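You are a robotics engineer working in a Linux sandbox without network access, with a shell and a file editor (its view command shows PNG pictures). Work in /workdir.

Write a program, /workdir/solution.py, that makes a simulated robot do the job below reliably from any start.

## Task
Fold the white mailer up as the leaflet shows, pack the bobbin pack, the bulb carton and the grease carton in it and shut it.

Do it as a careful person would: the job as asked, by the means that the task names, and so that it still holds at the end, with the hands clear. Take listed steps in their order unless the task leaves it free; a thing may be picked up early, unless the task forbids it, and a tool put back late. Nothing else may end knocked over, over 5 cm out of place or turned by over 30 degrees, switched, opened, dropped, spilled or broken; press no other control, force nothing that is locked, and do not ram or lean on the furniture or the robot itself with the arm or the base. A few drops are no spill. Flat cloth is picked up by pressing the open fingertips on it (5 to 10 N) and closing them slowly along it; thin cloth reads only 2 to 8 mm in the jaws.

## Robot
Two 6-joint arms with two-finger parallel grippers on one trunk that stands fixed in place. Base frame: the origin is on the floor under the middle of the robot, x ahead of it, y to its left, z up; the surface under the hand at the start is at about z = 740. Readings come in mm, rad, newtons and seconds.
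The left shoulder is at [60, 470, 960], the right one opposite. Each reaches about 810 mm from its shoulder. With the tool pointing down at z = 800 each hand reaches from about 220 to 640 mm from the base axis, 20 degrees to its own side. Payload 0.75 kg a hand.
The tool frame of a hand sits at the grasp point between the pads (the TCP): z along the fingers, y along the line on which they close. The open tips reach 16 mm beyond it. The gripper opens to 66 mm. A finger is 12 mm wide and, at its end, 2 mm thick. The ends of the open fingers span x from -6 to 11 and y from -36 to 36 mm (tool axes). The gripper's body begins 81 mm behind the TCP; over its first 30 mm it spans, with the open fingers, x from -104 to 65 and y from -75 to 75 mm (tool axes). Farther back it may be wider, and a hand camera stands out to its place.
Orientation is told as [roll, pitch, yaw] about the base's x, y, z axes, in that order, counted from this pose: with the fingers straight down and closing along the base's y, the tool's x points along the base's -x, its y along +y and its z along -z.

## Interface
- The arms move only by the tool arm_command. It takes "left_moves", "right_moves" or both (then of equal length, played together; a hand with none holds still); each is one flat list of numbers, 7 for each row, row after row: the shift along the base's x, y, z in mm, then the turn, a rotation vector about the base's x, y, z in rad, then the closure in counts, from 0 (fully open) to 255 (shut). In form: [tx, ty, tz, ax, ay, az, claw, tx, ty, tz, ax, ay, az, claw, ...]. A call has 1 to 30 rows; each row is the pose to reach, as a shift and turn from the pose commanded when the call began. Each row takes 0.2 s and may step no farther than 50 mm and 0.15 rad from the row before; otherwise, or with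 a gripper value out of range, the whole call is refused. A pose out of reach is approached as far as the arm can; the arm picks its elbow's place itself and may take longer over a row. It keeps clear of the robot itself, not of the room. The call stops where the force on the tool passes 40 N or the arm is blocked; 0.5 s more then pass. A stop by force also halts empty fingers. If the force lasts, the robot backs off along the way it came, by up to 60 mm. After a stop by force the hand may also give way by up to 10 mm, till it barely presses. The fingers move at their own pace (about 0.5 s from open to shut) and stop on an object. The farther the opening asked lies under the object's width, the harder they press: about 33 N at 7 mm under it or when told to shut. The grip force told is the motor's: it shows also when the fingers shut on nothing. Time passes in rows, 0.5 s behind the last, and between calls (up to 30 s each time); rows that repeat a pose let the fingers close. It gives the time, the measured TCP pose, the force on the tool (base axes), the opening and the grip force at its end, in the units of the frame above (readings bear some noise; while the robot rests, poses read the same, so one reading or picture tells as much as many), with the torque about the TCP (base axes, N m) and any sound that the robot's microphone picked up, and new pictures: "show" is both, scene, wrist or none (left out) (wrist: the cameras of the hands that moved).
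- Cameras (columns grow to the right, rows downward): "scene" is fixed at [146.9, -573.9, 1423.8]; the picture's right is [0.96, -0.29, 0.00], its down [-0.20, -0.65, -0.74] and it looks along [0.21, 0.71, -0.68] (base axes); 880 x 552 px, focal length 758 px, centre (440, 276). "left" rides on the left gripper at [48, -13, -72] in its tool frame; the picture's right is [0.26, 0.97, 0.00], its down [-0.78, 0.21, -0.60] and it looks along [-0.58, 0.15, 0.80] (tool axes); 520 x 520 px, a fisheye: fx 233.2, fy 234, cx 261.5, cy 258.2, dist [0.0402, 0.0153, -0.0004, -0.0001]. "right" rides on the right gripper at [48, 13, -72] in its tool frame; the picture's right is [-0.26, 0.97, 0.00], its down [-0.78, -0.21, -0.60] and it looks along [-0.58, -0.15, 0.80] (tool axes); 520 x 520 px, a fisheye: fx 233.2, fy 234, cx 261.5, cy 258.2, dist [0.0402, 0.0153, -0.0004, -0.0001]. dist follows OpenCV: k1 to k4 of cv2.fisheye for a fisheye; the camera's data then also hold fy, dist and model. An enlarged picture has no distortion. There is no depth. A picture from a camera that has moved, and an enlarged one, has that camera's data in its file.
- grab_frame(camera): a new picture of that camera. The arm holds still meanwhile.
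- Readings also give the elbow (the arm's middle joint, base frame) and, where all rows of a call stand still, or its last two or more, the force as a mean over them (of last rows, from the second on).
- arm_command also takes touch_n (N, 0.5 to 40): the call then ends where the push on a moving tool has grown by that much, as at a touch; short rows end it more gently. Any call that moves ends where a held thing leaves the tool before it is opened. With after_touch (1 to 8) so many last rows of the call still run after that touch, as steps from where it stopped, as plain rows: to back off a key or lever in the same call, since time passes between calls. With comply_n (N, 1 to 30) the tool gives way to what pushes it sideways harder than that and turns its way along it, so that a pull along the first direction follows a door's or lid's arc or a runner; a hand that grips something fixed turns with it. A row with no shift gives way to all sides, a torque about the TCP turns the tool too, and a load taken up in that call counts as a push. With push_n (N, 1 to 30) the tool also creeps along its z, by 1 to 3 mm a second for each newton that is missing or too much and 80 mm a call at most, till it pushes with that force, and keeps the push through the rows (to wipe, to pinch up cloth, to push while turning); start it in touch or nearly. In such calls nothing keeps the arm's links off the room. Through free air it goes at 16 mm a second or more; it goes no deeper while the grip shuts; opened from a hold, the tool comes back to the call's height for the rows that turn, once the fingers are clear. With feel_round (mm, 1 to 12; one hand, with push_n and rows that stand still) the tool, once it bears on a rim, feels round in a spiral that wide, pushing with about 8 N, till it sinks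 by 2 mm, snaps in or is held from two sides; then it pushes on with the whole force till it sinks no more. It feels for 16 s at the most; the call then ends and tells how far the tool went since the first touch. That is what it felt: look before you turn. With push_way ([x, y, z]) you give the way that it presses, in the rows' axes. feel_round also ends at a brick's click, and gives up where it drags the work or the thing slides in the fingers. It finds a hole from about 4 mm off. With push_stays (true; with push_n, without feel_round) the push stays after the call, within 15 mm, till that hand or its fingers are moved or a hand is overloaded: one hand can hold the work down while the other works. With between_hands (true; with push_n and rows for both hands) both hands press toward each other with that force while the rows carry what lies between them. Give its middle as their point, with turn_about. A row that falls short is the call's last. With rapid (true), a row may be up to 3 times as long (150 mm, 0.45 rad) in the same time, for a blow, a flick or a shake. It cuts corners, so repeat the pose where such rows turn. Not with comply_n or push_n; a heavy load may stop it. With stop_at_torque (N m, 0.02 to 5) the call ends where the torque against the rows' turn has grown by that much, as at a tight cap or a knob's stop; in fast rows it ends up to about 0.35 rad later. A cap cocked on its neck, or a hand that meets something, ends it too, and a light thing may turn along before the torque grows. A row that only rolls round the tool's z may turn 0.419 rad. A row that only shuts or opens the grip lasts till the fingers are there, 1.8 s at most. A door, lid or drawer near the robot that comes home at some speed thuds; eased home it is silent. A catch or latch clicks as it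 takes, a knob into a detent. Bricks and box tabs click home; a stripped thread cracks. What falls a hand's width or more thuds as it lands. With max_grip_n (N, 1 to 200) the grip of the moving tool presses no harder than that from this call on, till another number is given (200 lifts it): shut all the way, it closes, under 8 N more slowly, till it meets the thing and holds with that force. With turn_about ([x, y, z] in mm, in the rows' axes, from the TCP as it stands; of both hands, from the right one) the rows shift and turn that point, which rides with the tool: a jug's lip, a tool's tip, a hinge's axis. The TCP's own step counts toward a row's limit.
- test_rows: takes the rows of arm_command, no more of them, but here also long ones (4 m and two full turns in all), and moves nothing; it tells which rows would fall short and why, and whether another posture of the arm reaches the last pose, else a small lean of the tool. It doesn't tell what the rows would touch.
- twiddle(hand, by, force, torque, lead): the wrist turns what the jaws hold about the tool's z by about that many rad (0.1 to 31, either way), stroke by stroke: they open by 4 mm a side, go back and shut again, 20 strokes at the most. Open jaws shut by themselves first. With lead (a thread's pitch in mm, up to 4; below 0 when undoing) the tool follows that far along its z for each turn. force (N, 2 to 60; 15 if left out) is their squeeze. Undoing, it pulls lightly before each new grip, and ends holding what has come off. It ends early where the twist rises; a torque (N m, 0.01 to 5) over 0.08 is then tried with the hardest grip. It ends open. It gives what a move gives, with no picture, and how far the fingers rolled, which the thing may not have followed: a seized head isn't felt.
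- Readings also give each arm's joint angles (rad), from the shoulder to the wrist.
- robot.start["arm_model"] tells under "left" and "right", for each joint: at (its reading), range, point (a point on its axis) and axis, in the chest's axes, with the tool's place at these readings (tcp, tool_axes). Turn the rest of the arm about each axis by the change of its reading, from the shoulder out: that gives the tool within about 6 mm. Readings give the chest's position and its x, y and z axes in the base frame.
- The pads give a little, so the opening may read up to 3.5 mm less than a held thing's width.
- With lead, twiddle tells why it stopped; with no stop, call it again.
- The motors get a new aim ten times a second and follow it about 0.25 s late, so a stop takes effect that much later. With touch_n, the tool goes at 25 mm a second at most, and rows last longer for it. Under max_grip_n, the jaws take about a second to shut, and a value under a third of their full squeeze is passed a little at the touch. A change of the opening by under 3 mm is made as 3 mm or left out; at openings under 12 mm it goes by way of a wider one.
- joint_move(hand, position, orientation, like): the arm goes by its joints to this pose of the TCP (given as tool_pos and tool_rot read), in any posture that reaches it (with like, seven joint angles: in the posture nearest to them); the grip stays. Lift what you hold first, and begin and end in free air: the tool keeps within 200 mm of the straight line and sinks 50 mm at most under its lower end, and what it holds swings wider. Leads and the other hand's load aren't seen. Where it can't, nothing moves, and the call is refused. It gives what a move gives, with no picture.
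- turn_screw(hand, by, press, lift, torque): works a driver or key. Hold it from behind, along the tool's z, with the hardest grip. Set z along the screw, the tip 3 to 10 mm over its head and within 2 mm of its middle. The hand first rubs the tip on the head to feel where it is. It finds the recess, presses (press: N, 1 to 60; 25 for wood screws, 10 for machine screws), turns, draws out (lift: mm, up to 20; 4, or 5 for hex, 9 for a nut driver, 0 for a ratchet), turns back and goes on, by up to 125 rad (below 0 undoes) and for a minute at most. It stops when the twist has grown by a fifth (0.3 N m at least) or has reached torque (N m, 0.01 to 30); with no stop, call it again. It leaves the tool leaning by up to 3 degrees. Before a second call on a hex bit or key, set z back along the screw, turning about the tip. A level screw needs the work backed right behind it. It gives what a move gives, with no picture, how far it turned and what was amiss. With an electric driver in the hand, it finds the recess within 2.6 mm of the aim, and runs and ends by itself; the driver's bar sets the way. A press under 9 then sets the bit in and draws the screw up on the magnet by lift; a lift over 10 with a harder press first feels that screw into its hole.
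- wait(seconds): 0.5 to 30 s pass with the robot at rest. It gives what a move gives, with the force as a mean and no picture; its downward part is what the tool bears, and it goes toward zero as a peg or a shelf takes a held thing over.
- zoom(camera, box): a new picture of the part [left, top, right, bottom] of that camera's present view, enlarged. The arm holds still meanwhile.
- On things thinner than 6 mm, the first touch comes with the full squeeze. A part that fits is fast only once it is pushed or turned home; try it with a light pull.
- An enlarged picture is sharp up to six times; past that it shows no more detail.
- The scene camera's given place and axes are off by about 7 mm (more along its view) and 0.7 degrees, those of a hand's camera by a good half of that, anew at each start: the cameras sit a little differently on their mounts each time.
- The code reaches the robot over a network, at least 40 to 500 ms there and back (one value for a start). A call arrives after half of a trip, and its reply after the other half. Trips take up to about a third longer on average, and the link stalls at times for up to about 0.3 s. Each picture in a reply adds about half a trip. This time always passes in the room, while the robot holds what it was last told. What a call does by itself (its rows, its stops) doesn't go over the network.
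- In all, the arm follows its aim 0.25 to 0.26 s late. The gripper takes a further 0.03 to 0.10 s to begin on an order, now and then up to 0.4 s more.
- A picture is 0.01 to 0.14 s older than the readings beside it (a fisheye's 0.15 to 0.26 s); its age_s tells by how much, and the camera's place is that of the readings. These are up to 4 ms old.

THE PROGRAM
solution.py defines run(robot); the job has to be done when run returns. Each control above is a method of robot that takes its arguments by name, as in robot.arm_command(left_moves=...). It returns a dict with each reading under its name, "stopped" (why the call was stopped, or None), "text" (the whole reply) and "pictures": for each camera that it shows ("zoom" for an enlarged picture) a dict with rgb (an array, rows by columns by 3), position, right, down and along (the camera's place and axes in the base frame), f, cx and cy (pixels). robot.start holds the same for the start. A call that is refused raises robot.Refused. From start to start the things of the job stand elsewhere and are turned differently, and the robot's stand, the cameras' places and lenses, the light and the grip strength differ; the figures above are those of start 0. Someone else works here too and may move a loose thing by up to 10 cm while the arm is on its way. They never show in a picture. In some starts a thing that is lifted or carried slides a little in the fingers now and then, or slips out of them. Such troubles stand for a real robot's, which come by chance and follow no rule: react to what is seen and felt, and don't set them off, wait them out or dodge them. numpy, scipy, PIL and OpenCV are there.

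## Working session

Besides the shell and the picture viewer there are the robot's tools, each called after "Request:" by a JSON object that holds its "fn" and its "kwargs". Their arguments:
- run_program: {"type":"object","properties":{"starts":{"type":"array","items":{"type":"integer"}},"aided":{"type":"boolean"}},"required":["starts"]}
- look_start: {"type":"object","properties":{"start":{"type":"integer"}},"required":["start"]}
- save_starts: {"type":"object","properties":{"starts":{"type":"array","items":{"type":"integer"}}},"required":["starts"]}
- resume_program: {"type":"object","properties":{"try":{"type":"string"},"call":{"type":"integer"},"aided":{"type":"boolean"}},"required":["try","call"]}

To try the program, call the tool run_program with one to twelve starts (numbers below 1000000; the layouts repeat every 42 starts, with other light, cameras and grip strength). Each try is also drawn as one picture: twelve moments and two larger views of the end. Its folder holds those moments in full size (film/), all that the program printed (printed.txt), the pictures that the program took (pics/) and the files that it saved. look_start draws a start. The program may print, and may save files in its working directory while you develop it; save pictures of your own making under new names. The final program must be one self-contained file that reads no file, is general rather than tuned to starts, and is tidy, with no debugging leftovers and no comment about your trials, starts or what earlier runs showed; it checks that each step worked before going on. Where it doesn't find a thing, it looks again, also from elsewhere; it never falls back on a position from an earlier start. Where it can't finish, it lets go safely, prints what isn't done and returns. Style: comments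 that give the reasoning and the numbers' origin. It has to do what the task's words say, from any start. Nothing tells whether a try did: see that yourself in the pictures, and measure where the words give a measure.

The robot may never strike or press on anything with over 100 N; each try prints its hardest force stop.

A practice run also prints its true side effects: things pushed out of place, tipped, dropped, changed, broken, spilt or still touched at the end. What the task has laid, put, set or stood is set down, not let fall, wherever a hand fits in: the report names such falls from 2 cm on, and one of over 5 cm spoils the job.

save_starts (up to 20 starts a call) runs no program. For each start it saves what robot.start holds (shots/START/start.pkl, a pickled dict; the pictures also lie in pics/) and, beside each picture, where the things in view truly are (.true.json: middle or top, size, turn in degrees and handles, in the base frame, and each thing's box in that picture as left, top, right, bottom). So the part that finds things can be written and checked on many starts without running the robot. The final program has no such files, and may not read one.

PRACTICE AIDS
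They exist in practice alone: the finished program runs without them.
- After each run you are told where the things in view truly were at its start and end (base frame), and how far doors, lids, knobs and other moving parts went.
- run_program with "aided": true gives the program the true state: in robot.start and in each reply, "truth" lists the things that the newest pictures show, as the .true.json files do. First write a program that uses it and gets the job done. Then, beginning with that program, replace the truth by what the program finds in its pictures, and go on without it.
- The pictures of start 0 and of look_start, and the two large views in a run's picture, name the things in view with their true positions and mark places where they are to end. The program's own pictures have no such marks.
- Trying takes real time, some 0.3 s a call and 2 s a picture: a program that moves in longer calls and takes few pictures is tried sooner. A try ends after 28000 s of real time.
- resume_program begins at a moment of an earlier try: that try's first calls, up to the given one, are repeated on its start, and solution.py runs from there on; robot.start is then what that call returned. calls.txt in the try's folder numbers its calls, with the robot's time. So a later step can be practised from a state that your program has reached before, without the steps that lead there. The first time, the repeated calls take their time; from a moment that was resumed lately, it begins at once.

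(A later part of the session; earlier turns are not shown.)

```bash
cd /workdir; cat src/p6_hands.py
```

```text
# ---------------------------------------------------------------- handling the mailer and the cartons

def posed(row, side=RIGHT):
    """A goal from (x, y, z, azimuth, lean, camera, gap), which are given for the mailer's right side."""
    x, y, z, azimuth, lean, camera, gap = row
    if side == LEFT:
        x, azimuth, camera = -x, 180 - azimuth, 180 - camera
    return vec(x, y, z), leaning(azimuth, lean, camera), gap


def backed(goal, distance):
    """The goal drawn back along its fingers."""
    return goal[0] - distance * goal[1][:, 2], goal[1], goal[2]


def raised(goal, height):
    return goal[0] + height * Z, goal[1], goal[2]


def across(rot, toward):
    """The fingers' closing line, signed to point toward a side."""
    return rot[:, 1] * np.sign(rot[:, 1] @ toward)


def spoke(angle):
    """The way a wall on the back crease points when it is folded so far."""
    return vec(0, cos(angle), sin(angle))


HANDLE = (32, -57, 39, -2, 35, 180, 30)        # the pinch on the front wall
PACKING_LEAN = 17
GRIP = 20
GRASPS = [(lean, end, camera) for end in (1, -1) for lean, camera in ((PACKING_LEAN, 1), (PACKING_LEAN, -1), (32, -1), (45, -1))]
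HANDY_SPOT = vec(400, -130)


class Hands(Cell):
    """Ways to watch, hold and move the mailer and the cartons."""

    pinch = None         # the side whose hand has the front wall, with its place and axes in the mailer's frame
    load = None          # the hand that has a carton, the carton's name and the grasp

    def see(self, *hands, loose=(), search=0):
        """Bring the model up to date; `loose` tells by how many degrees creases may be off, `search` the same of the site."""
        views, before = [self.rig.look(hand) for hand in hands], self.box
        fit = locate(views, before, search, search / 2) if search else follow(views, before, loose)
        if not convincing(fit):
            raise Unfinished("the mailer does not look as it should")
        self.box = fit.mailer
        if self.pinch:
            side, tip, rot = self.pinch
            self.pinch = side, self.box.local(before.world(tip)), self.box.rot.T @ before.rot @ rot
        if np.abs((self.box.site - before.site) * (1, 1, 2)).max() > 25 and not search:
            raise Unfinished("the mailer has moved")

    def review(self, loose):
        """Seek the mailer and the cartons afresh from high up."""
        for across in LOOKOUTS:
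            views = self.lookout(across, leans=(12,))
            fit = follow(views, locate(views, self.box, 132, 42, loose=loose).mailer, loose)
            if convincing(fit):
                self.box = fit.mailer
                return self.find_cartons(list(self.cartons), views)
        raise Unfinished("the mailer is not in sight")

    def get_clear(self):
        """Set down what is held, take the load off and draw both hands back along their fingers."""
        if self.load:
            hand, name, grasp = self.load
            with suppress(Unfinished):
                self.put(*(self.grasp_goal(self.cartons[name], grasp, 0, up) for up in (40, 0.5)))
        if self.pinch:
            with suppress(Unfinished):
                self.let_go()
        self.load = self.pinch = None
        for hand, arm in self.arms.items():
            here = Goal(*arm.pose(), arm.gap)
            gap = min(66, arm.width + 20) if arm.width > arm.gap + 1.2 else arm.gap
            if here.tip[2] < TABLE + 230:
                room = self.gauge(hand)
                ways = [here._replace(tip=here.tip + way, gap=gap) for way in (-60 * here.rot[:, 2], -30 * here.rot[:, 2], 40 * Z)]
                out = max(ways, key=lambda goal: min(0, self.ease(hand, [goal], room)))
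                with suppress(Unfinished):
                    self.rig.move(**{hand: [here] + [here._replace(gap=gap)] * 2 + [out]}, pace=10, max_grip_n=200)

    def insist(self, step, *args, loose=(), tries=4):
        """Do a step. Where it goes wrong, get clear, see how things stand (`loose` names the creases in doubt), and redo it."""
        for attempt in range(tries):
            try:
                if attempt:
                    self.get_clear()
                if attempt and self.sittings:
                    self.review(dict.fromkeys(loose, 15))
                return step(*args)
            except Unfinished as trouble:
                if attempt == tries - 1:
                    raise
                print(f"Trying again: {trouble}.")

    def require(self, name, angle):
        if self.box.folds[name] < angle:
            raise Unfinished(f"the {title(name)} stands at {self.box.folds[name]:.0f} degrees only")

    def expect(self, folds):
        self.box = self.box.bent(folds)

    def hold(self, hand, spot, rot, force, favour=None):
        """Press the card down with both open fingertips; the torque tells how the two share the load."""
        spot, arm = vec(*spot, CARD - 1), self.arms[hand]
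        self.fly(hand, (spot + 12 * Z, rot, 66))
        self.go(hand, (spot, rot, 66), (spot, rot, 66, -force * Z), pace=4, touching=True, max_grip_n=200)
        axis = unit(np.cross(rot[:, 1], Z))
        sense = 0 if favour is None else np.sign(np.cross(favour, Z) @ axis)
        tilt, step, last = 0, 0.8, 0
        for _ in range(8):
            torque = vec(*self.rig.reply[hand + "_torque"]) @ self.box.rot @ axis
            share = torque / max(arm.force[2], 5) / 0.033
            step /= 2 if share * last < 0 else 1
            if abs(share) < 0.45 or (step < 0.5 and share * sense > 0) or step < 0.15:
                break
            last, tilt = share, tilt + step * np.sign(share)
            self.go(hand, (spot, about(axis, tilt) @ rot, 66, -force * Z), touching=True)
        return about(axis, tilt) @ rot

    def unhold(self, hand, height=30):
        tip, rot = self.arms[hand].pose()
        self.rig.move(**{hand: [Goal(tip + up * Z, rot, self.arms[hand].gap) for up in (8, height)]}, pace=8)

    def route(self, site):
        """Sites on the way to a site, each drawn back as far as it takes to miss the leaflet."""
        sites = np.linspace(self.box.site, site, 3 + int(np.abs((site - self.box.site) / (25, 25, 8)).max()))
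        wanted = min(12, self.table.before_leaflet(self.low_outline(self.box)).min())
        for between in sites[1:-1]:
            while self.table.before_leaflet(self.low_outline(self.box.at(between))).min() < wanted:
                between[0] -= 3
        return sites

    @staticmethod
    def low_outline(mailer):
        points = mailer.outline()
        return points[points[:, 2] < TABLE + 30]

    def drag(self, hand, holds, site, force=20):
        """Slide the mailer under two fingertips, which grip card (0.65) better than card grips the table (0.4).

        `holds` are (spot, axes) to choose from. They lie on narrow panels: a wide one cannot be turned on the spot.
        """
        arm, room = self.arms[hand], self.gauge(hand, ["mailer"])

        def worth(hold):
            stroke = np.linalg.norm(self.box.at(site).world((*hold[0], 0)) - self.box.world((*hold[0], 0)))
            slip = max(0, 1.5 * abs(site[2] - self.box.site[2]) - stroke)
            return min(12, self.ease_along(hand, (vec(*hold[0], 20), hold[1], 66), site, room)) - 0.2 * slip

        for _ in range(5):
            if np.abs((self.box.site - site) / (7, 10, 4)).max() < 1:
                return
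            spot, rot = max(holds, key=worth)
            self.fly(hand, (vec(*spot, 55), rot, 66))
            self.see(hand)
            rot = self.hold(hand, spot, rot, force)
            goal = (self.at(hand) * (1, 1, 0) + (CARD - 1) * Z, rot, 66, -force * Z)
            path = [self.box.at(between).goal(*goal) for between in self.route(site)]
            pulls = [0.4 * force * (b.tip - a.tip) / max(np.linalg.norm(b.tip - a.tip), 5) for a, b in zip(path, path[1:])]
            path = [step._replace(push=step.push + pull) for step, pull in zip(path, pulls[:1] + pulls)]
            self.rig.move(**{hand: path}, pace=8, touching=True)
            last = path[-1]
            for _ in range(4):
                miss = (path[-1].tip - arm.pose()[0]) * (1, 1, 0)
                if np.linalg.norm(miss) < 3:
                    break
                last = last._replace(tip=last.tip + 0.8 * miss)
                self.rig.move(**{hand: last}, pace=8, touching=True)
            self.box = self.box.at(site)
            self.go(hand, (self.at(hand) * (1, 1, 0) + (CARD - 1) * Z, *goal[1:]), touching=True)
            self.unhold(hand, 50)
            self.see(hand, search=48)
        if np.abs((self.box.site - site) / (7, 10, 4)).max() > 2:
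            raise Unfinished("the mailer does not slide to where the hands can work on it")

    def ease_along(self, hand, goal, site, room):
        """The room for a hand that rides on the mailer to a site; none if its wrist would have to unwind."""
        goals = [self.box.at(between).goal(*goal) for between in self.route(site)]
        least = self.ease(hand, goals, room)
        if least > -np.inf and np.abs(np.diff([self.arms[hand].angles(*g[:2]) for g in goals], axis=0)).max() > 1:
            return -np.inf
        return least

    def grab(self, side):
        """Pinch the front wall."""
        hand, opened = hand_of(side), posed(HANDLE, side)
        self.fly(hand, backed(opened, 45))
        self.see(hand)
        self.go(hand, backed(opened, 45), opened, pace=10, max_grip_n=200)
        self.settle(hand, opened)
        self.pinch = side, *opened[:2]
        self.bear(*[self.handle()] * 3)

    def handle(self, gap=0, push=0, roll=0, up=0):
        """A goal for the pinching hand; `roll` tips the mailer about the bottom edge on that hand's side."""
        side, tip, rot = self.pinch
        edge, tipped = vec(side * 83, 0, 0), about(Y, side * roll)
        return edge + tipped @ (tip - edge) + up * Z, tipped @ rot, gap, -push * Z

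    def bear(self, *goals, pace=8):
        """Move the pinching hand, and make sure that it still has the wall."""
        hand = hand_of(self.pinch[0])
        self.go(hand, *goals, pace=pace, touching=True)
        if not 1 < self.arms[hand].width < 6:
            raise Unfinished("the front wall is not between the fingers")

    def carry(self, site, up=4):
        """Move the pinched mailer to a site, just off the table."""
        self.bear(self.handle(up=up))
        self.box = self.box.at(site)
        self.bear(self.handle(up=up), self.handle(), pace=10)

    def let_go(self):
        hand, shut, opened = hand_of(self.pinch[0]), self.handle(), self.handle(30)
        self.pinch = None
        self.go(hand, shut, pace=8, touching=True)
        self.go(hand, opened, opened, backed(opened, 45), pace=12)

    # A grasp is (lean, end, camera): the hand leans along the carton toward one end, its camera up (1) or down (-1).

    @staticmethod
    def grasp_goal(carton, grasp, gap=0, up=0):
        lean, end, camera = grasp
        way = carton.yaw + 90 * end
        height = carton.floor + max(7, carton.size[2] / 2 - 1) + up
        return Goal(vec(carton.x, carton.y, height), leaning(way, lean, way + 90 + 90 * camera), gap)

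    def grasp_ease(self, hand, carton, grasp, room):
        return self.ease(hand, [self.grasp_goal(carton, grasp, carton.size[0] + 14, up) for up in (0, 25, 70)], room)

    def sight(self, hand, name):
        """Check a carton's place from close by. False if it has moved; its new place is then known."""
        carton = self.cartons[name]
        found = fit_carton([self.rig.look(hand)], name, carton.floor)
        if not found or found[1] < 0.45:
            self.find_cartons([name])
            return False
        twist = (found[0].yaw - carton.yaw + 90) % 180 - 90
        self.cartons[name] = found[0]._replace(yaw=carton.yaw + twist)
        return (np.hypot(found[0].x - carton.x, found[0].y - carton.y) < 15 and abs(twist) < 15
                and all(found[0].size == carton.size))

    def pick(self, hand, name, grasp):
        """Take a carton up. False if it has moved or did not come along."""
        self.travel(hand, self.grasp_goal(self.cartons[name], grasp, 66, 60))
        if not self.sight(hand, name):
            return False
        carton = self.cartons[name]
        room = self.gauge(hand, [name])
        gap = max((min(66, carton.size[0] + extra) for extra in (26, 20, 14, 10)),
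                  key=lambda gap: min(4, self.ease(hand, [self.grasp_goal(carton, grasp, gap)], room)))
        above, down = (self.grasp_goal(carton, grasp, gap, up) for up in (carton.size[2] / 2 + 10, 0))
        self.rig.move(**{hand: above}, max_grip_n=GRIP)
        self.rig.settle(within=1.5, **{hand: above})
        self.rig.move(**{hand: down}, pace=8)
        self.rig.move(**{hand: [down._replace(gap=0)] * 5})
        if self.holds(hand, carton):
            self.rig.move(**{hand: self.grasp_goal(carton, grasp, 0, 12)}, pace=6)
        if self.holds(hand, carton):
            self.load = hand, name, grasp
            return True
        self.rig.move(**{hand: [self.here(hand)._replace(gap=gap)] * 2 + [self.grasp_goal(carton, grasp, gap, 60)]})
        return False

    def holds(self, hand, carton):
        return abs(self.arms[hand].width - carton.size[0] + 1) < 4

    def put(self, approach, goal):
        """Bring the held carton over the goal and set it down there. False if it was lost on the way."""
        hand, name, grasp = self.load
        carton, arm = self.cartons[name], self.arms[hand]
        held = self.grasp_goal(carton, grasp)
        self.travel(hand, approach, without=[name], load=(carton.cloud() - held.tip) @ held.rot, pace=18)
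        way = unit(approach.tip - goal.tip)
        near = goal._replace(tip=goal.tip + 18 * way)
        if self.holds(hand, carton):
            self.rig.move(**{hand: near}, pace=10)
        if self.holds(hand, carton):
            self.rig.settle(within=1.5, **{hand: near})
            self.rig.move(**{hand: goal}, pace=6)
        arrived, self.load = self.holds(hand, carton), None
        gap = carton.size[0] + 6
        self.rig.move(**{hand: [self.here(hand)._replace(gap=gap)] * 3 + [approach._replace(gap=gap)]}, pace=12)
        return arrived

    def places(self, name, free, yaws):
        """Places (x, y, yaw) for a carton that `free` allows, and the room that they leave round it."""
        places = np.array([(x, y, yaw) for x in range(220, 700, 12) for y in range(-340, 340, 12) for yaw in yaws], float)
        rim = np.array([(x, y, 0) for x in (-0.5, 0.5) for y in (-0.5, 0, 0.5)]) * self.cartons[name].size
        rims = np.einsum("nij,kj->nki", Rotation.from_euler("z", places[:, 2:], degrees=True).as_matrix(), rim)
        rims += (places * (1, 1, 0) + TABLE * Z)[:, None]
        others = cKDTree(np.vstack([vec(0, 0, 0), *(c.cloud() for n, c in self.cartons.items() if n != name)]))
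        spare = np.minimum.reduce([self.table.margin(rims) - 8, free(rims), others.query(rims)[0] - 24]).min(1)
        return places[spare > 0], spare[spare > 0]

    def plan_shift(self, name, free, handy, mailer):
        """A call that lifts a carton to a place that `free` allows, if possible to a `handy` one; or None."""
        carton, (places, spare) = self.cartons[name], self.places(name, free, range(0, 360, 15))
        lengthwise = np.column_stack([-sin(places[:, 2]), cos(places[:, 2]), 0 * spare])

        def span(hand, lean, end):
            wrist = places * (1, 1, 0) + (TABLE + 10 + HAND_LENGTH * cos(lean)) * Z + end * HAND_LENGTH * sin(lean) * lengthwise
            return np.linalg.norm(wrist - self.arms[hand].points[1], axis=1)

        later = np.minimum(span("right", PACKING_LEAN, 1), span("right", PACKING_LEAN, -1))
        options = []
        for hand in HANDS:
            room = self.gauge(hand, [name, "partner"], mailer=mailer)
            for grasp in GRASPS:
                ease = self.grasp_ease(hand, carton, grasp, room)
                if ease > -5:
                    worth = 2 * np.minimum(spare, 15) - 0.3 * (later - 560).clip(0, 100) - 0.02 * later
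                    worth += 6 * min(ease, 3) - 0.1 * grasp[0] + 4 * (hand == "right")
                    within = np.flatnonzero(span(hand, *grasp[:2]) < REACH)
                    options += [(worth[k], hand, grasp, room, carton._replace(x=places[k, 0], y=places[k, 1], yaw=places[k, 2]))
                                for k in within[np.argsort(-worth[within])[:120:2]]]
        plan = None
        for _, hand, grasp, room, there in sorted(options, key=lambda option: -option[0]):
            if self.grasp_ease(hand, there, grasp, room) > 2:
                if handy(there):
                    return partial(self.shift, hand, grasp, there)
                plan = plan or partial(self.shift, hand, grasp, there)
        return plan

    def shift(self, hand, grasp, there):
        self.give_way(hand)
        if self.pick(hand, there.name, grasp):
            if self.put(self.grasp_goal(there, grasp, 0, 40), self.grasp_goal(there, grasp, 0, 0.5)):
                self.cartons[there.name] = there
            else:
                self.find_cartons([there.name])

    def top_goal(self, hand, carton, lean, up=0, push=0):
        """Shut fingertips on a carton's top, with the hand leaning toward its shoulder."""
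        tip = vec(carton.x, carton.y, carton.floor + carton.size[2] + up)
        way = np.degrees(np.arctan2(*(self.arms[hand].points[1] - tip)[1::-1]))
        return Goal(tip, leaning(way, lean, way), 0, -push * Z)

    def plan_haul(self, name, mailer):
        """A call that slides a carton, which no hand can lift to a good place, toward the right hand; or None."""
        carton = self.cartons[name]
        others = [other.cloud() for other in self.cartons.values() if other is not carton]
        things = cKDTree(np.vstack([self.low_outline(mailer), *others])[:, :2])
        places, _ = self.places(name, lambda rims: things.query(rims[..., :2])[0] - 16, [carton.yaw])
        start, rim = vec(carton.x, carton.y), carton.cloud()[:, :2]
        gain = np.linalg.norm(start - HANDY_SPOT) - np.linalg.norm(places[:, :2] - HANDY_SPOT, axis=1)
        rooms = {hand: self.gauge(hand, [name, "partner"], mailer=mailer) for hand in HANDS[::-1]}
        ways = [(hand, lean) for lean in (25, 38, 50) for hand, room in rooms.items()
                if self.ease(hand, [self.top_goal(hand, carton, lean, up) for up in (0, 45)], room) > 0]
        for k in np.argsort(-gain)[:(gain > 30).sum():3] if ways else ():
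            steps = np.linspace(start, places[k, :2], 9)[1:]
            if things.query((steps - start)[:, None] + rim)[0].min() < min(8, things.query(rim)[0].min()):
                continue
            for hand, lean in ways:
                goals = [self.top_goal(hand, carton._replace(x=x, y=y), lean) for x, y in steps[::-2]]
                if self.ease(hand, goals, rooms[hand]) > 2:
                    return partial(self.haul, hand, lean, carton._replace(x=places[k, 0], y=places[k, 1]))
        return None

    def haul(self, hand, lean, there):
        self.give_way(hand)
        self.travel(hand, self.top_goal(hand, self.cartons[there.name], lean, 45)._replace(gap=66))
        if not self.sight(hand, there.name):
            return
        carton = self.cartons[there.name]
        behind = 4 * unit((carton.x - there.x, carton.y - there.y, 0))      # so that the pull does not tip it over
        for stop, heights in ((carton, ((25, 0), (6, 0), (0, 0), (0, 12))), (there, ((0, 12), (0, 0), (45, 0)))):
            goals = [self.top_goal(hand, stop, lean, *height) for height in heights]
            self.rig.move(**{hand: [goal._replace(tip=goal.tip + behind) for goal in goals]}, pace=6, touching=True)
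        self.rig.move(**{hand: self.here(hand)._replace(gap=66)})
        self.find_cartons([there.name], [self.rig.look(hand)])
```

```bash
cd /workdir; cat src/p3_vision.py; cat tmp/t30.py; cat tmp/lib2.py; cat tmp/ed.py
```

```text
# ---------------------------------------------------------------- seeing

class View:
    """A fisheye picture, balanced so that white card reads 1, with the arms blanked out."""

    def __init__(self, picture, arm, arms):
        self.picture, self.arm, self.q = picture, arm, arm.q.copy()
        rgb = cv2.GaussianBlur(picture["rgb"].astype(np.float32), (0, 0), 0.7)
        unclipped = rgb[rgb.max(2) < 250]
        self.white = np.median(unclipped[unclipped[:, 2] >= np.percentile(unclipped[:, 2], 97)], axis=0)
        # A camera's tint stays while its exposure wanders; once it is known, no card need be in the picture.
        self.rgb = rgb / (self.white if arm.white is None else arm.white * max(self.white[2] / arm.white[2], 0.88))
        red, green, blue = np.moveaxis(self.rgb, 2, 0)
        # Shading hides the card's edges in brightness, but not in colour: table and cut edges are tan.
        self.tan, self.green = red - blue, green.copy()
        self.hue = self.tan / (red + blue + 0.02)      # card 0 to 0.05, table 0.13 to 0.2
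        self.tone = np.dstack([np.log(green + 0.05), 1.3 * np.log((red + 0.05) / (blue + 0.05))])
        self.open = np.zeros(red.shape, np.uint8)
        cv2.circle(self.open, (260, 260), 258, 1, -1)
        place, axes = self.camera()
        for other in arms:
            pieces = hand_pieces(*other.pose(), other.width)
            if other is arm:
                pieces = pieces[:-len(BLOCKS)]
            else:
                pieces += [BALL + point for point in other.links(other.q)]
            for piece in pieces:
                piece = piece[(piece - place) @ axes[:, 2] > 5]
                if len(piece):
                    cv2.fillConvexPoly(self.open, cv2.convexHull(self.project(piece).astype(np.int32)), 0)
        self.open = cv2.erode(self.open, np.ones((7, 7), np.uint8), borderValue=0)
        white = (self.hue < 0.07) & (green > 0.35)
        self.kind = (white * 1.0 - (self.hue > 0.1)).astype(np.float32) * self.open    # card 1, table -1

    def camera(self):
        return self.arm.camera(self.q)

    def project(self, points, camera=None):
        place, axes = self.camera() if camera is None else camera
        p, local = self.picture, (points - place) @ axes
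        radius = np.hypot(local[..., 0], local[..., 1]) + 1e-9
        angle = np.arctan2(radius, local[..., 2])
        scale = angle * np.polyval([*p["dist"][::-1], 1], angle ** 2) / radius
        return np.stack([p["cx"] + p["f"] * scale * local[..., 0], p["cy"] + p["fy"] * scale * local[..., 1]], -1)

    def on_plane(self, pixel, height):
        """The point at that height which a pixel shows."""
        p, (place, axes) = self.picture, self.camera()
        flat = (pixel - (p["cx"], p["cy"])) / (p["f"], p["fy"])
        angle = radius = np.linalg.norm(flat) + 1e-9
        for _ in range(6):
            angle = radius / np.polyval([*p["dist"][::-1], 1], angle ** 2)
        ray = axes @ (*flat * np.sin(angle) / radius, np.cos(angle))
        return place + ray * (height - place[2]) / min(ray[2], -0.01)


def sample(image, pixels):
    """Values at a 2-D array of pixel places; nothing beyond the border."""
    return cv2.remap(image, pixels.astype(np.float32), None, cv2.INTER_LINEAR)


def dot(a, b):
    return (a * b).sum(-1)


# Edge points: their panels, their places, the way across them away from the card, how wide the cut card's tan flutes
# look beyond them, whether they are the whole mailer's silhouette, and whether they lie on the table.
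Edges = namedtuple("Edges", "panel point across band alone lying")


def seen_edges(view, camera, mailer, everywhere=False):
    """The mailer's edges that should show in a view."""
    rots, shifts = mailer.frames()
    own = rots[EDGE_PANEL]
    points = np.einsum("nij,nj->ni", own, EDGE_POINT) + shifts[EDGE_PANEL]
    out, face = np.einsum("nij,nj->ni", own, EDGE_OUT), own[:, :, 2]
    lying = (face[:, 2] > 0.95) & (points[:, 2] < TABLE + 10)
    ray = camera[0] - points
    far = np.linalg.norm(ray, axis=1)
    ray /= far[:, None]
    face = face * np.sign(dot(face, ray))[:, None]
    facing = dot(out, ray)
    across = np.cross(ray, np.cross(face, out))
    across *= (np.sign(dot(across, out - face * (facing > 0)[:, None])) / np.linalg.norm(across, axis=1))[:, None]
    points = points + face * np.where(EDGE_CUT | (facing < 0), CARD / 2, -CARD / 2)[:, None]
    band = np.where(EDGE_CUT, -CARD * dot(face, across), 0).clip(0)
    eye = np.einsum("kj,kji->ki", camera[0] - shifts, rots)[:, None]
    number = np.arange(len(NAMES))[:, None]

    def behind(step):
        """How far behind the edge the first other panel is met when looking `step` mm past it."""
        rays = (points + step * across - camera[0]) @ rots
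        t = (CARD / 2 - eye[..., 2]) / (rays[..., 2] + 1e-9)
        on = panel_at(eye[..., :2] + t[..., None] * rays[..., :2]) == number
        return (np.where(on & (t > 0) & (number != EDGE_PANEL), t, np.inf).min(0) - 1) * far

    beyond = behind(3.5)
    flutes = (band * view.picture["f"] / far > 1.2) & (behind(2) > 0)
    shown = (beyond > np.where(EDGE_CUT & ~lying, 10, 1000)) | flutes
    shown &= (behind(-2) > 0) & ((dot(face, ray) > 0.15) | (facing > 0))
    shown &= everywhere or sample(view.open, view.project(points, camera)[None])[0] > 0
    return Edges(*(column[shown] for column in (EDGE_PANEL, points, across, band, np.isinf(beyond), lying)))


def find_edges(view, camera, edges, reach):
    """Seek the edges within `reach` pixels: which are found, how far off in mm, and pixels per mm."""
    if not len(edges.point):
        return np.zeros(0, bool), np.zeros(0), np.zeros(0)
    pixels = view.project(edges.point, camera)
    way = view.project(edges.point + edges.across, camera) - pixels
    scale = np.linalg.norm(way, axis=1)
    way = (way / scale[:, None])[:, None]
    steps = np.arange(-reach - 1, reach + 1.01, 0.5)
    lines = pixels[:, None] + steps[None, :, None] * way

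    def change(image, places):
        return sample(image, places + way) - sample(image, places - way)

    def contrast(places):
        along = 1.5 * way[..., ::-1] * (1, -1)
        return np.linalg.norm(sum(change(view.tone, places + k * along) for k in (-1, 0, 1)), axis=2) / 3

    # Lying card is white and ends in tan, or in the dark beyond the table. Raised card takes on the table's colour, so there any step will do,
    # and best one on each side of the flutes.
    steep = [np.log1p(contrast(lines + shift) / 0.05) for shift in (0, (edges.band * scale)[:, None, None] * way)]
    ending = np.maximum(change(view.tan, lines) / 0.025, -change(view.green, lines) / 0.14)
    rise = np.where(edges.lying[:, None], ending, (steep[0] + steep[1]) / 1.2)
    peak = (rise > 1) & (~edges.lying[:, None] | (sample(view.kind, lines - 2.5 * way) > 0.3))
    peak[:, 2:-2] &= rise[:, 2:-2] >= np.maximum(rise[:, 1:-3], rise[:, 3:-1])
    best = 2 + (np.minimum(rise, 2.4) * peak * np.exp(-(steps / reach) ** 2))[:, 2:-2].argmax(1)
    rows = np.arange(len(best))
    a, b, c = rise[rows, best - 1], rise[rows, best], rise[rows, best + 1]
    shift = steps[best] + 0.5 * np.clip(0.5 * (a - c) / np.minimum(a - 2 * b + c, -1e-6), -1, 1)
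    return peak[rows, best], shift / scale, scale


Fit = namedtuple("Fit", "mailer hits tries doubt matches")


def fit_mailer(views, guess, loose=(), wobble=0.3, reaches=(14, 10, 7, 5, 3, 2, 2)):
    """Lay the model's edges on the pictures' by moving it, bending its creases and letting the cameras give a little.

    `loose` tells by how many degrees creases may be off (2 if unnamed), `wobble` the same of the cameras.
    The result counts, by panel, the edge points found and sought; `doubt` is the spread left in each figure.
    """
    spread = np.r_[30, 30, 15, [dict(loose).get(name, 2) for name in HINGES],
                   np.tile([4 * wobble] * 3 + [wobble] * 3, len(views))]
    state, degree = np.zeros(len(spread)), np.radians(1)
    for reach in reaches:
        mailer = guess.nudged(state)
        rots, shifts = mailer.frames()
        creases = np.array([rot @ (*PANELS[n][1], CARD / 2) + s for n, rot, s in zip(NAMES, rots, shifts)][1:])
        axes = np.array([rot @ np.cross(PANELS[n][2], Z) for n, rot in zip(HINGES, rots[1:])])
        rows, misses, matches, hits, tries = [], [], [], np.zeros(len(NAMES)), np.zeros(len(NAMES))
        for k, view in enumerate(views):
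            first = 3 + len(HINGES) + 6 * k
            place, frame = view.camera()
            camera = place + state[first:first + 3], turn(state[first + 3:first + 6] * degree) @ frame
            edges = panels, points, across, *_ = seen_edges(view, camera, mailer)
            found, shift, scale = find_edges(view, camera, edges, reach)
            row = np.zeros((len(points), len(spread)))
            row[:, :2], row[:, 2] = across[:, :2], np.cross(points - mailer.origin, across)[:, 2] * degree
            row[:, 3:3 + len(HINGES)] = (dot(np.cross(points[:, None] - creases, across[:, None]), axes)
                                         * degree * CARRIES[panels])
            row[:, first:first + 6] = -np.c_[across, np.cross(points - camera[0], across) * degree]
            rows.append((row * scale[:, None])[found])
            misses.append((shift * scale)[found])
            good = found & (np.abs(shift * scale) < 1.2)
            np.add.at(tries, panels, 1)
            np.add.at(hits, panels[good], 1)
            pixels, beyond = (view.project((points + across * (shift + d)[:, None])[good], camera) for d in (0, 1))
            matches.append((view, mailer.local(points[good]), pixels, (beyond - pixels) / scale[good, None]))
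        rows, misses, step = np.vstack(rows), np.concatenate(misses), np.zeros(len(spread))
        for _ in range(5):
            # Neighbouring points err together, so a point counts as good to 1.5 pixels at best.
            weights = 1 / (1 + ((misses - rows @ step) / (reach / 3)) ** 2) ** 2 / max(1.5, reach / 2) ** 2
            normal = rows.T @ (rows * weights[:, None]) + np.diag(spread ** -2.0)
            step = np.linalg.solve(normal, rows.T @ (weights * misses) - state / spread ** 2)
        state += step
    mailer = guess.nudged(state)
    doubt = np.sqrt(np.diag(np.linalg.inv(normal)))
    return Fit(mailer, hits, tries, dict(zip(["x", "y", "yaw"] + HINGES, doubt)), matches)


def merit(fit):
    return fit.hits.sum() - 0.4 * fit.tries.sum()


def convincing(fit):
    """A right fit finds over half of its edge points, a wrong one a third at most."""
    return fit.hits.sum() > max(25, 0.45 * fit.tries.sum())


def follow(views, guess, loose=()):
    """Fit the mailer; a loose crease is also tried at all angles, since a fold may have failed altogether."""
    def score(mailer):
        found = np.concatenate([find_edges(view, view.camera(), seen_edges(view, view.camera(), mailer), 2)[0]
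                                for view in views])
        return found.sum() - 0.55 * len(found)

    fit = fit_mailer(views, guess, loose)
    for name in loose:
        best = max((fit.mailer.bent({name: angle}) for angle in range(-12, 112, 3)), key=score)
        if abs(best.folds[name] - fit.mailer.folds[name]) > 6:
            other = fit_mailer(views, best, loose)
            if score(other.mailer) > score(fit.mailer) + 4:
                fit = other
    return fit


def likely_sites(views, guess, shift, twist, count=4):
    """The sites, within `shift` mm and `twist` degrees of the guess, where the mailer's silhouette fits best."""
    steps = np.arange(-shift, shift + 1, 12)
    grid = np.stack(np.meshgrid(steps, steps, 0), -1).reshape(-1, 1, 3)
    yaws = np.arange(-twist, twist + 1, 6)
    scores = np.zeros((len(yaws), len(grid)))
    for view in views:
        camera, kind = view.camera(), cv2.GaussianBlur(view.kind, (0, 0), 2.5)
        for k, yaw in enumerate(yaws):
            edges = seen_edges(view, camera, guess.at(guess.site + (0, 0, yaw)), everywhere=True)
            points, across = edges.point[edges.alone][::4], 9 * edges.across[edges.alone][::4]
            inner, outer = (sample(kind, view.project(grid + points + way, camera)) for way in (-across, across))
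            scores[k] += np.minimum(inner, -outer).clip(-0.3, 1).sum(1)
    sites = []
    for k in np.argsort(-scores.ravel())[:300]:
        site = guess.site + (*grid[k % len(grid), 0, :2], yaws[k // len(grid)])
        if all(np.abs(site - other).max() > 13 for other in sites):
            sites.append(site)
    return sites[:count]


def locate(views, guess, shift, twist, **options):
    """The best fit among the guess and the likely sites around it."""
    sites = [guess.site] + likely_sites(views, guess, shift, twist)
    return max((fit_mailer(views, guess.at(site), **options) for site in sites), key=merit)


def calibrate(arms, sittings):
    """Fit both arms' joint offsets and camera mounts to pictures of the flat blank.

    Each sitting is a mailer and the matches of the pictures taken while it lay still; the mailers are corrected too.
    The spreads are those that the robot's description gives for the readings and the cameras.
    """
    spread = np.tile(np.r_[np.radians([2, 1.5, 1.5, 4, 4, 4]), 3, 3, 7, np.radians([0.4] * 3)], 2)

    def misses(v):
        out = [v[:24] / spread]
        for site, (_, matches) in zip(v[24:].reshape(-1, 3), sittings):
            mailer = Mailer(*site)
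            for view, points, pixels, across in matches:
                own = v[12 * HANDS.index(view.arm.name):][:12]
                seen = view.project(mailer.world(points), view.arm.camera(view.q, own[:6], own[6:]))
                out.append(dot(seen - pixels, across) * 0.3)
        return np.concatenate(out)

    first = np.concatenate([np.r_[arms[n].offsets, arms[n].mount] for n in HANDS] + [m.site for m, _ in sittings])
    fit = least_squares(misses, first, x_scale=np.r_[spread, np.tile([3, 3, 1], len(sittings))], ftol=1e-4)
    return Mailer(*fit.x[-3:]), np.sqrt(np.mean(fit.fun[24:] ** 2)) / 0.3, fit.x[:24].reshape(2, 12)
from lib2 import *
import lib2
for r in sys.argv[1:]:
  E=load_sees(r)
  if os.environ.get('W'):
    W={h:np.median([v.white for e in E for v in e['V'] if v.arm.name==h and e['n']<240],axis=0) for h in HANDS}
    print('#',r,W,{h:E[-1]['cal'][h][2] for h in HANDS})
    for e in E:
      for i,v in enumerate(e['V']):
        o=v.open; q=v.arm.q; v.arm.white=W[v.arm.name]; v.arm.q=v.q; n=View(v.picture,v.arm,[]); n.open=o; n.kind=n.kind*o; v.arm.q=q; e['V'][i]=n
  for e in E:
    if e['tag']=='review': continue
    k=e['k']; f=locate(e['V'],e['G'],k['search'],k['search']/2) if k.get('search') else follow(e['V'],e['G'],k.get('loose',()))
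    err=f.mailer.site-e['T'].site; h,t=f.hits.sum(),f.tries.sum()
    print(e['run'][-7:],e['n'],e['tag'],''.join(v.arm.name[0] for v in e['V']),int(h),int(t),round(h/max(t,1),2),*err.round(1))
import sys,glob,json,pickle,time
sys.path.insert(0,'/workdir/tmp')
for _f in sorted(glob.glob('/workdir/src/p[0-9]_*.py')): exec(compile(open(_f).read(),_f,'exec'))
from mosaic import mosaic
np.set_printoptions(precision=1, suppress=True, linewidth=170)
def start(n): return pickle.load(open(f'/workdir/shots/{n}/start.pkl','rb'))
def things(n): return {t['name']:t for k in('scene','left','right') for t in json.load(open(f'/workdir/shots/{n}/pics/000_{k}.true.json'))['things']}
def dots(im,uv,col,sc=1,r=1):
    for u in uv:
        if np.isfinite(u).all() and np.abs(u).max()<5000: cv2.circle(im,(int((u[0]+.5)*sc*16-8),int((u[1]+.5)*sc*16-8)),r*16,col,-1,cv2.LINE_AA,4)
def overlay(v,m,sc=1,cam=None):
    im=(v.rgb[:,:,::-1]*230).clip(0,255).astype('u1'); im[v.open==0,0]|=96; im=cv2.resize(im,None,fx=sc,fy=sc)
    cam=cam or v.camera(); E=seen_edges(v,cam,m); f,s,k=find_edges(v,cam,E,2); u=v.project(E.point,cam); dots(im,u[f],(0,200,0),sc); dots(im,u[~f],(0,0,255),sc); return im
def load_views(fn):
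    st,D=pickle.load(open(fn,'rb')); arms={h:Arm(h,st) for h in HANDS}; V=[]
    for h,pic,S,truth in D:
        for n,s in S.items(): arms[n].q,arms[n].width=s[:2]
        v=View(pic,arms[h],arms.values()); v.truth={t['name']:t for t in truth}; v.lag=S[h][2]; V.append(v)
    return st,arms,V
def tsite(T): t=T['white mailer']; return Mailer(*t['centre'][:2],t['yaw'])
def start_views(n):
    st=start(n); arms={h:Arm(h,st) for h in HANDS}; c=pickle.load(open('/workdir/tmp/startcal.pkl','rb'))[n]
    for h in HANDS: arms[h].offsets,arms[h].mount=c[0][h]
    return arms,[View(st['pictures'][h],arms[h],arms.values()) for h in HANDS],Mailer(*c[1])

import os
def calibrated(fn,arms,V):
    c=f'/workdir/runs/{fn}/cal.pkl'
    if not os.path.exists(c):
        m=tsite(V[0].truth); M=[locate([v],m,24,6,loose=FLAT,wobble=3).matches[0] for v in V]; m,rms=calibrate(arms,[(m,M)]); pickle.dump(({h:(a.offsets,a.mount) for h,a in arms.items()},m.site),open(c,'wb'))
    d,s=pickle.load(open(c,'rb'))
    for h in HANDS: arms[h].offsets,arms[h].mount=d[h]
    return Mailer(*s)
class FakeRobot:
    def __init__(s,n=39): s.start=start(n)
def fake(site,folds={},foot=560,front=238,right=-280,n=39):
    J=Job(FakeRobot(n)); J.box=Mailer(*site,folds); t=J.table=Table.__new__(Table); t.front,t.right=front,right; t.foot=(X,Y,foot,(-150,450))
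    t.board=np.array([X*(foot+up*sin(35))+Y*s+Z*(TABLE+up*cos(35)) for s in range(-150,450,10) for up in range(0,330,10)])
    put(J,'left',Goal(vec(300,500,1000),leaning(0,0,180),66)); put(J,'right',Goal(vec(300,-500,1000),leaning(0,0,180),66)); return J
def put(J,h,g):
    if not isinstance(g,Goal): g=J.box.goal(*g)
    a=J.arms[h]; a.q=a.aim=a.angles(g.tip,g.rot); a.width=a.gap=g.gap
def why(J,h,g,k=3,without=()):
    if not isinstance(g,Goal): g=J.box.goal(*g)
    a=J.arms[h]; o=J.arms[hand_of(-side_of(h))]
    try: q=a.angles(g.tip,g.rot)
    except Unfinished as e: return 'UNREACHABLE'
    names=['f+']*4+['f-']*4+['rail','d405','motor','eye']; P=hand_pieces(0,np.eye(3),g.gap); L=np.concatenate([[n]*len(p) for n,p in zip(names,P)]+[['arm']*8]); own=np.vstack(P)
    W=np.vstack([own@g.rot.T+g.tip,a.links(q)[12:]]); need=np.r_[np.clip(-.13*own[:,2]-1,0,14),[55]*8]; dep=np.r_[-own[:,2],[300]*8]; out=[]
    C={str(n):J.box.placed(FACE_POINT[m],np.full(m.sum(),i)) for i,n in enumerate(NAMES) for m in[panel_at(FACE_POINT[:,:2])==i] if m.any() and 'mailer' not in without}; C['leaf']=J.table.board; C.update({n:c.cloud() for n,c in J.cartons.items() if n not in without})
    D={n:cKDTree(c).query(W)[0] for n,c in C.items()}; D['table']=W[:,2]-TABLE+4; s=W[:,::2]-SLAB; D['slab']=np.linalg.norm(s.clip(0),axis=1)+s.max(1).clip(None,0)
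    D['other']=cKDTree(np.vstack(hand_pieces(*o.pose(),o.width)+[BALL+p for p in o.links(o.q)])).query(W)[0]-12
    for n,d in D.items():
        v=np.where(dep>14,d-need,99); i=v.argmin(); out.append((v[i],f"{L[i]}@{dep[i]:.0f}-{n}"))
    out+=[((REACH+10-a.span(q))/2,'span'),(60*(q[4]-.25),'q5'),(60*min((q-a.limits[:,0]).min(),(a.limits[:,1]-q).min()),'limit')]
    return ' | '.join(f"{n}:{v:.0f}" for v,n in sorted(out)[:k]).replace("'","").replace(', ',',')
def climb(f,x,step,n=250,seed=0):
    r=np.random.default_rng(seed); x=np.array(x,float); b=f(x); step=np.array(step,float)
    for i in range(n):
        y=x+step*r.normal(size=len(x))*(r.random(len(x))<.6)*(1-.85*i/n); v=f(y)
        if v>b: x,b=y,v
    return x,b
def gauge2(J,h,skip=14,without=()):
    a=J.arms[h]; o=J.arms[hand_of(-side_of(h))]
    tree=cKDTree(np.vstack([J.box.cloud(),J.table.board]+[c.cloud() for n,c in J.cartons.items() if n not in without]))
    partner=cKDTree(np.vstack(hand_pieces(*o.pose(),o.width)+[BALL+p for p in o.links(o.q)]))
    def room(q,gap):
        tip,rot=a.pose(q); own=np.vstack(hand_pieces(0,np.eye(3),gap)); own=own[own[:,2]<-skip]
        P=np.vstack([own@rot.T+tip,a.links(q)[12:]]); need=np.r_[np.clip(-.13*own[:,2]-1,0,14),[55]*8]; s=P[:,::2]-SLAB
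        return (np.minimum.reduce([tree.query(P,distance_upper_bound=90)[0],P[:,2]-TABLE+4,partner.query(P,distance_upper_bound=110)[0]-12,np.linalg.norm(s.clip(0),axis=1)+s.max(1).clip(None,0)])-need).min()
    return room
def load_sees(*runs):
    out=[]
    for run in runs:
      for d in sorted(glob.glob(f'/workdir/runs/{run}*')):
        if not os.path.exists(d+'/sees.pkl'): continue
        st,D=pickle.load(open(d+'/sees.pkl','rb'))
        for e in D:
            arms={h:Arm(h,st) for h in HANDS}; V=[]
            for h in HANDS:
                c=e['cal'][h]; arms[h].offsets,arms[h].mount=c[:2]; arms[h].white=c[2] if len(c)>2 else {'left':vec(230,236,230),'right':vec(240,234,221)}[h]
            for h,pic,S in e['V']:
                for n,s in S.items(): arms[n].q,arms[n].width=s
                V.append(View(pic,arms[h],arms.values()))
            e['V']=V; e['run']=d.split('/')[-1]; e['G']=Mailer(*e['guess'][0],e['guess'][1]); e['T']=Mailer(*e['true'][0],{**e['guess'][1],**e['true'][1]}); out.append(e)
    return out
def sh(k): return k if isinstance(k,str) else ''.join(w[0] for w in k[0].split())+'LR'[k[1]>0]
def sub(fn,a,b,n=1):
    s=open(fn).read(); assert s.count(a)>=1,(fn,a)
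    if n==1: assert s.count(a)==1,(fn,a,s.count(a))
    open(fn,'w').write(s.replace(a,b))
def between(fn,a,b,new):
    s=open(fn).read(); assert s.count(a)==1,(fn,a,s.count(a)); i=s.index(a); k=s.index(b,i+1) if b else len(s)
    open(fn,'w').write(s[:i]+new+s[k:])
p1,p2,p3,p4,p5,p6,p7=['/workdir/src/'+n for n in('p1_core.py','p2_mailer.py','p3_vision.py','p4_room.py','p5_cell.py','p6_hands.py','p7_job.py')]
```

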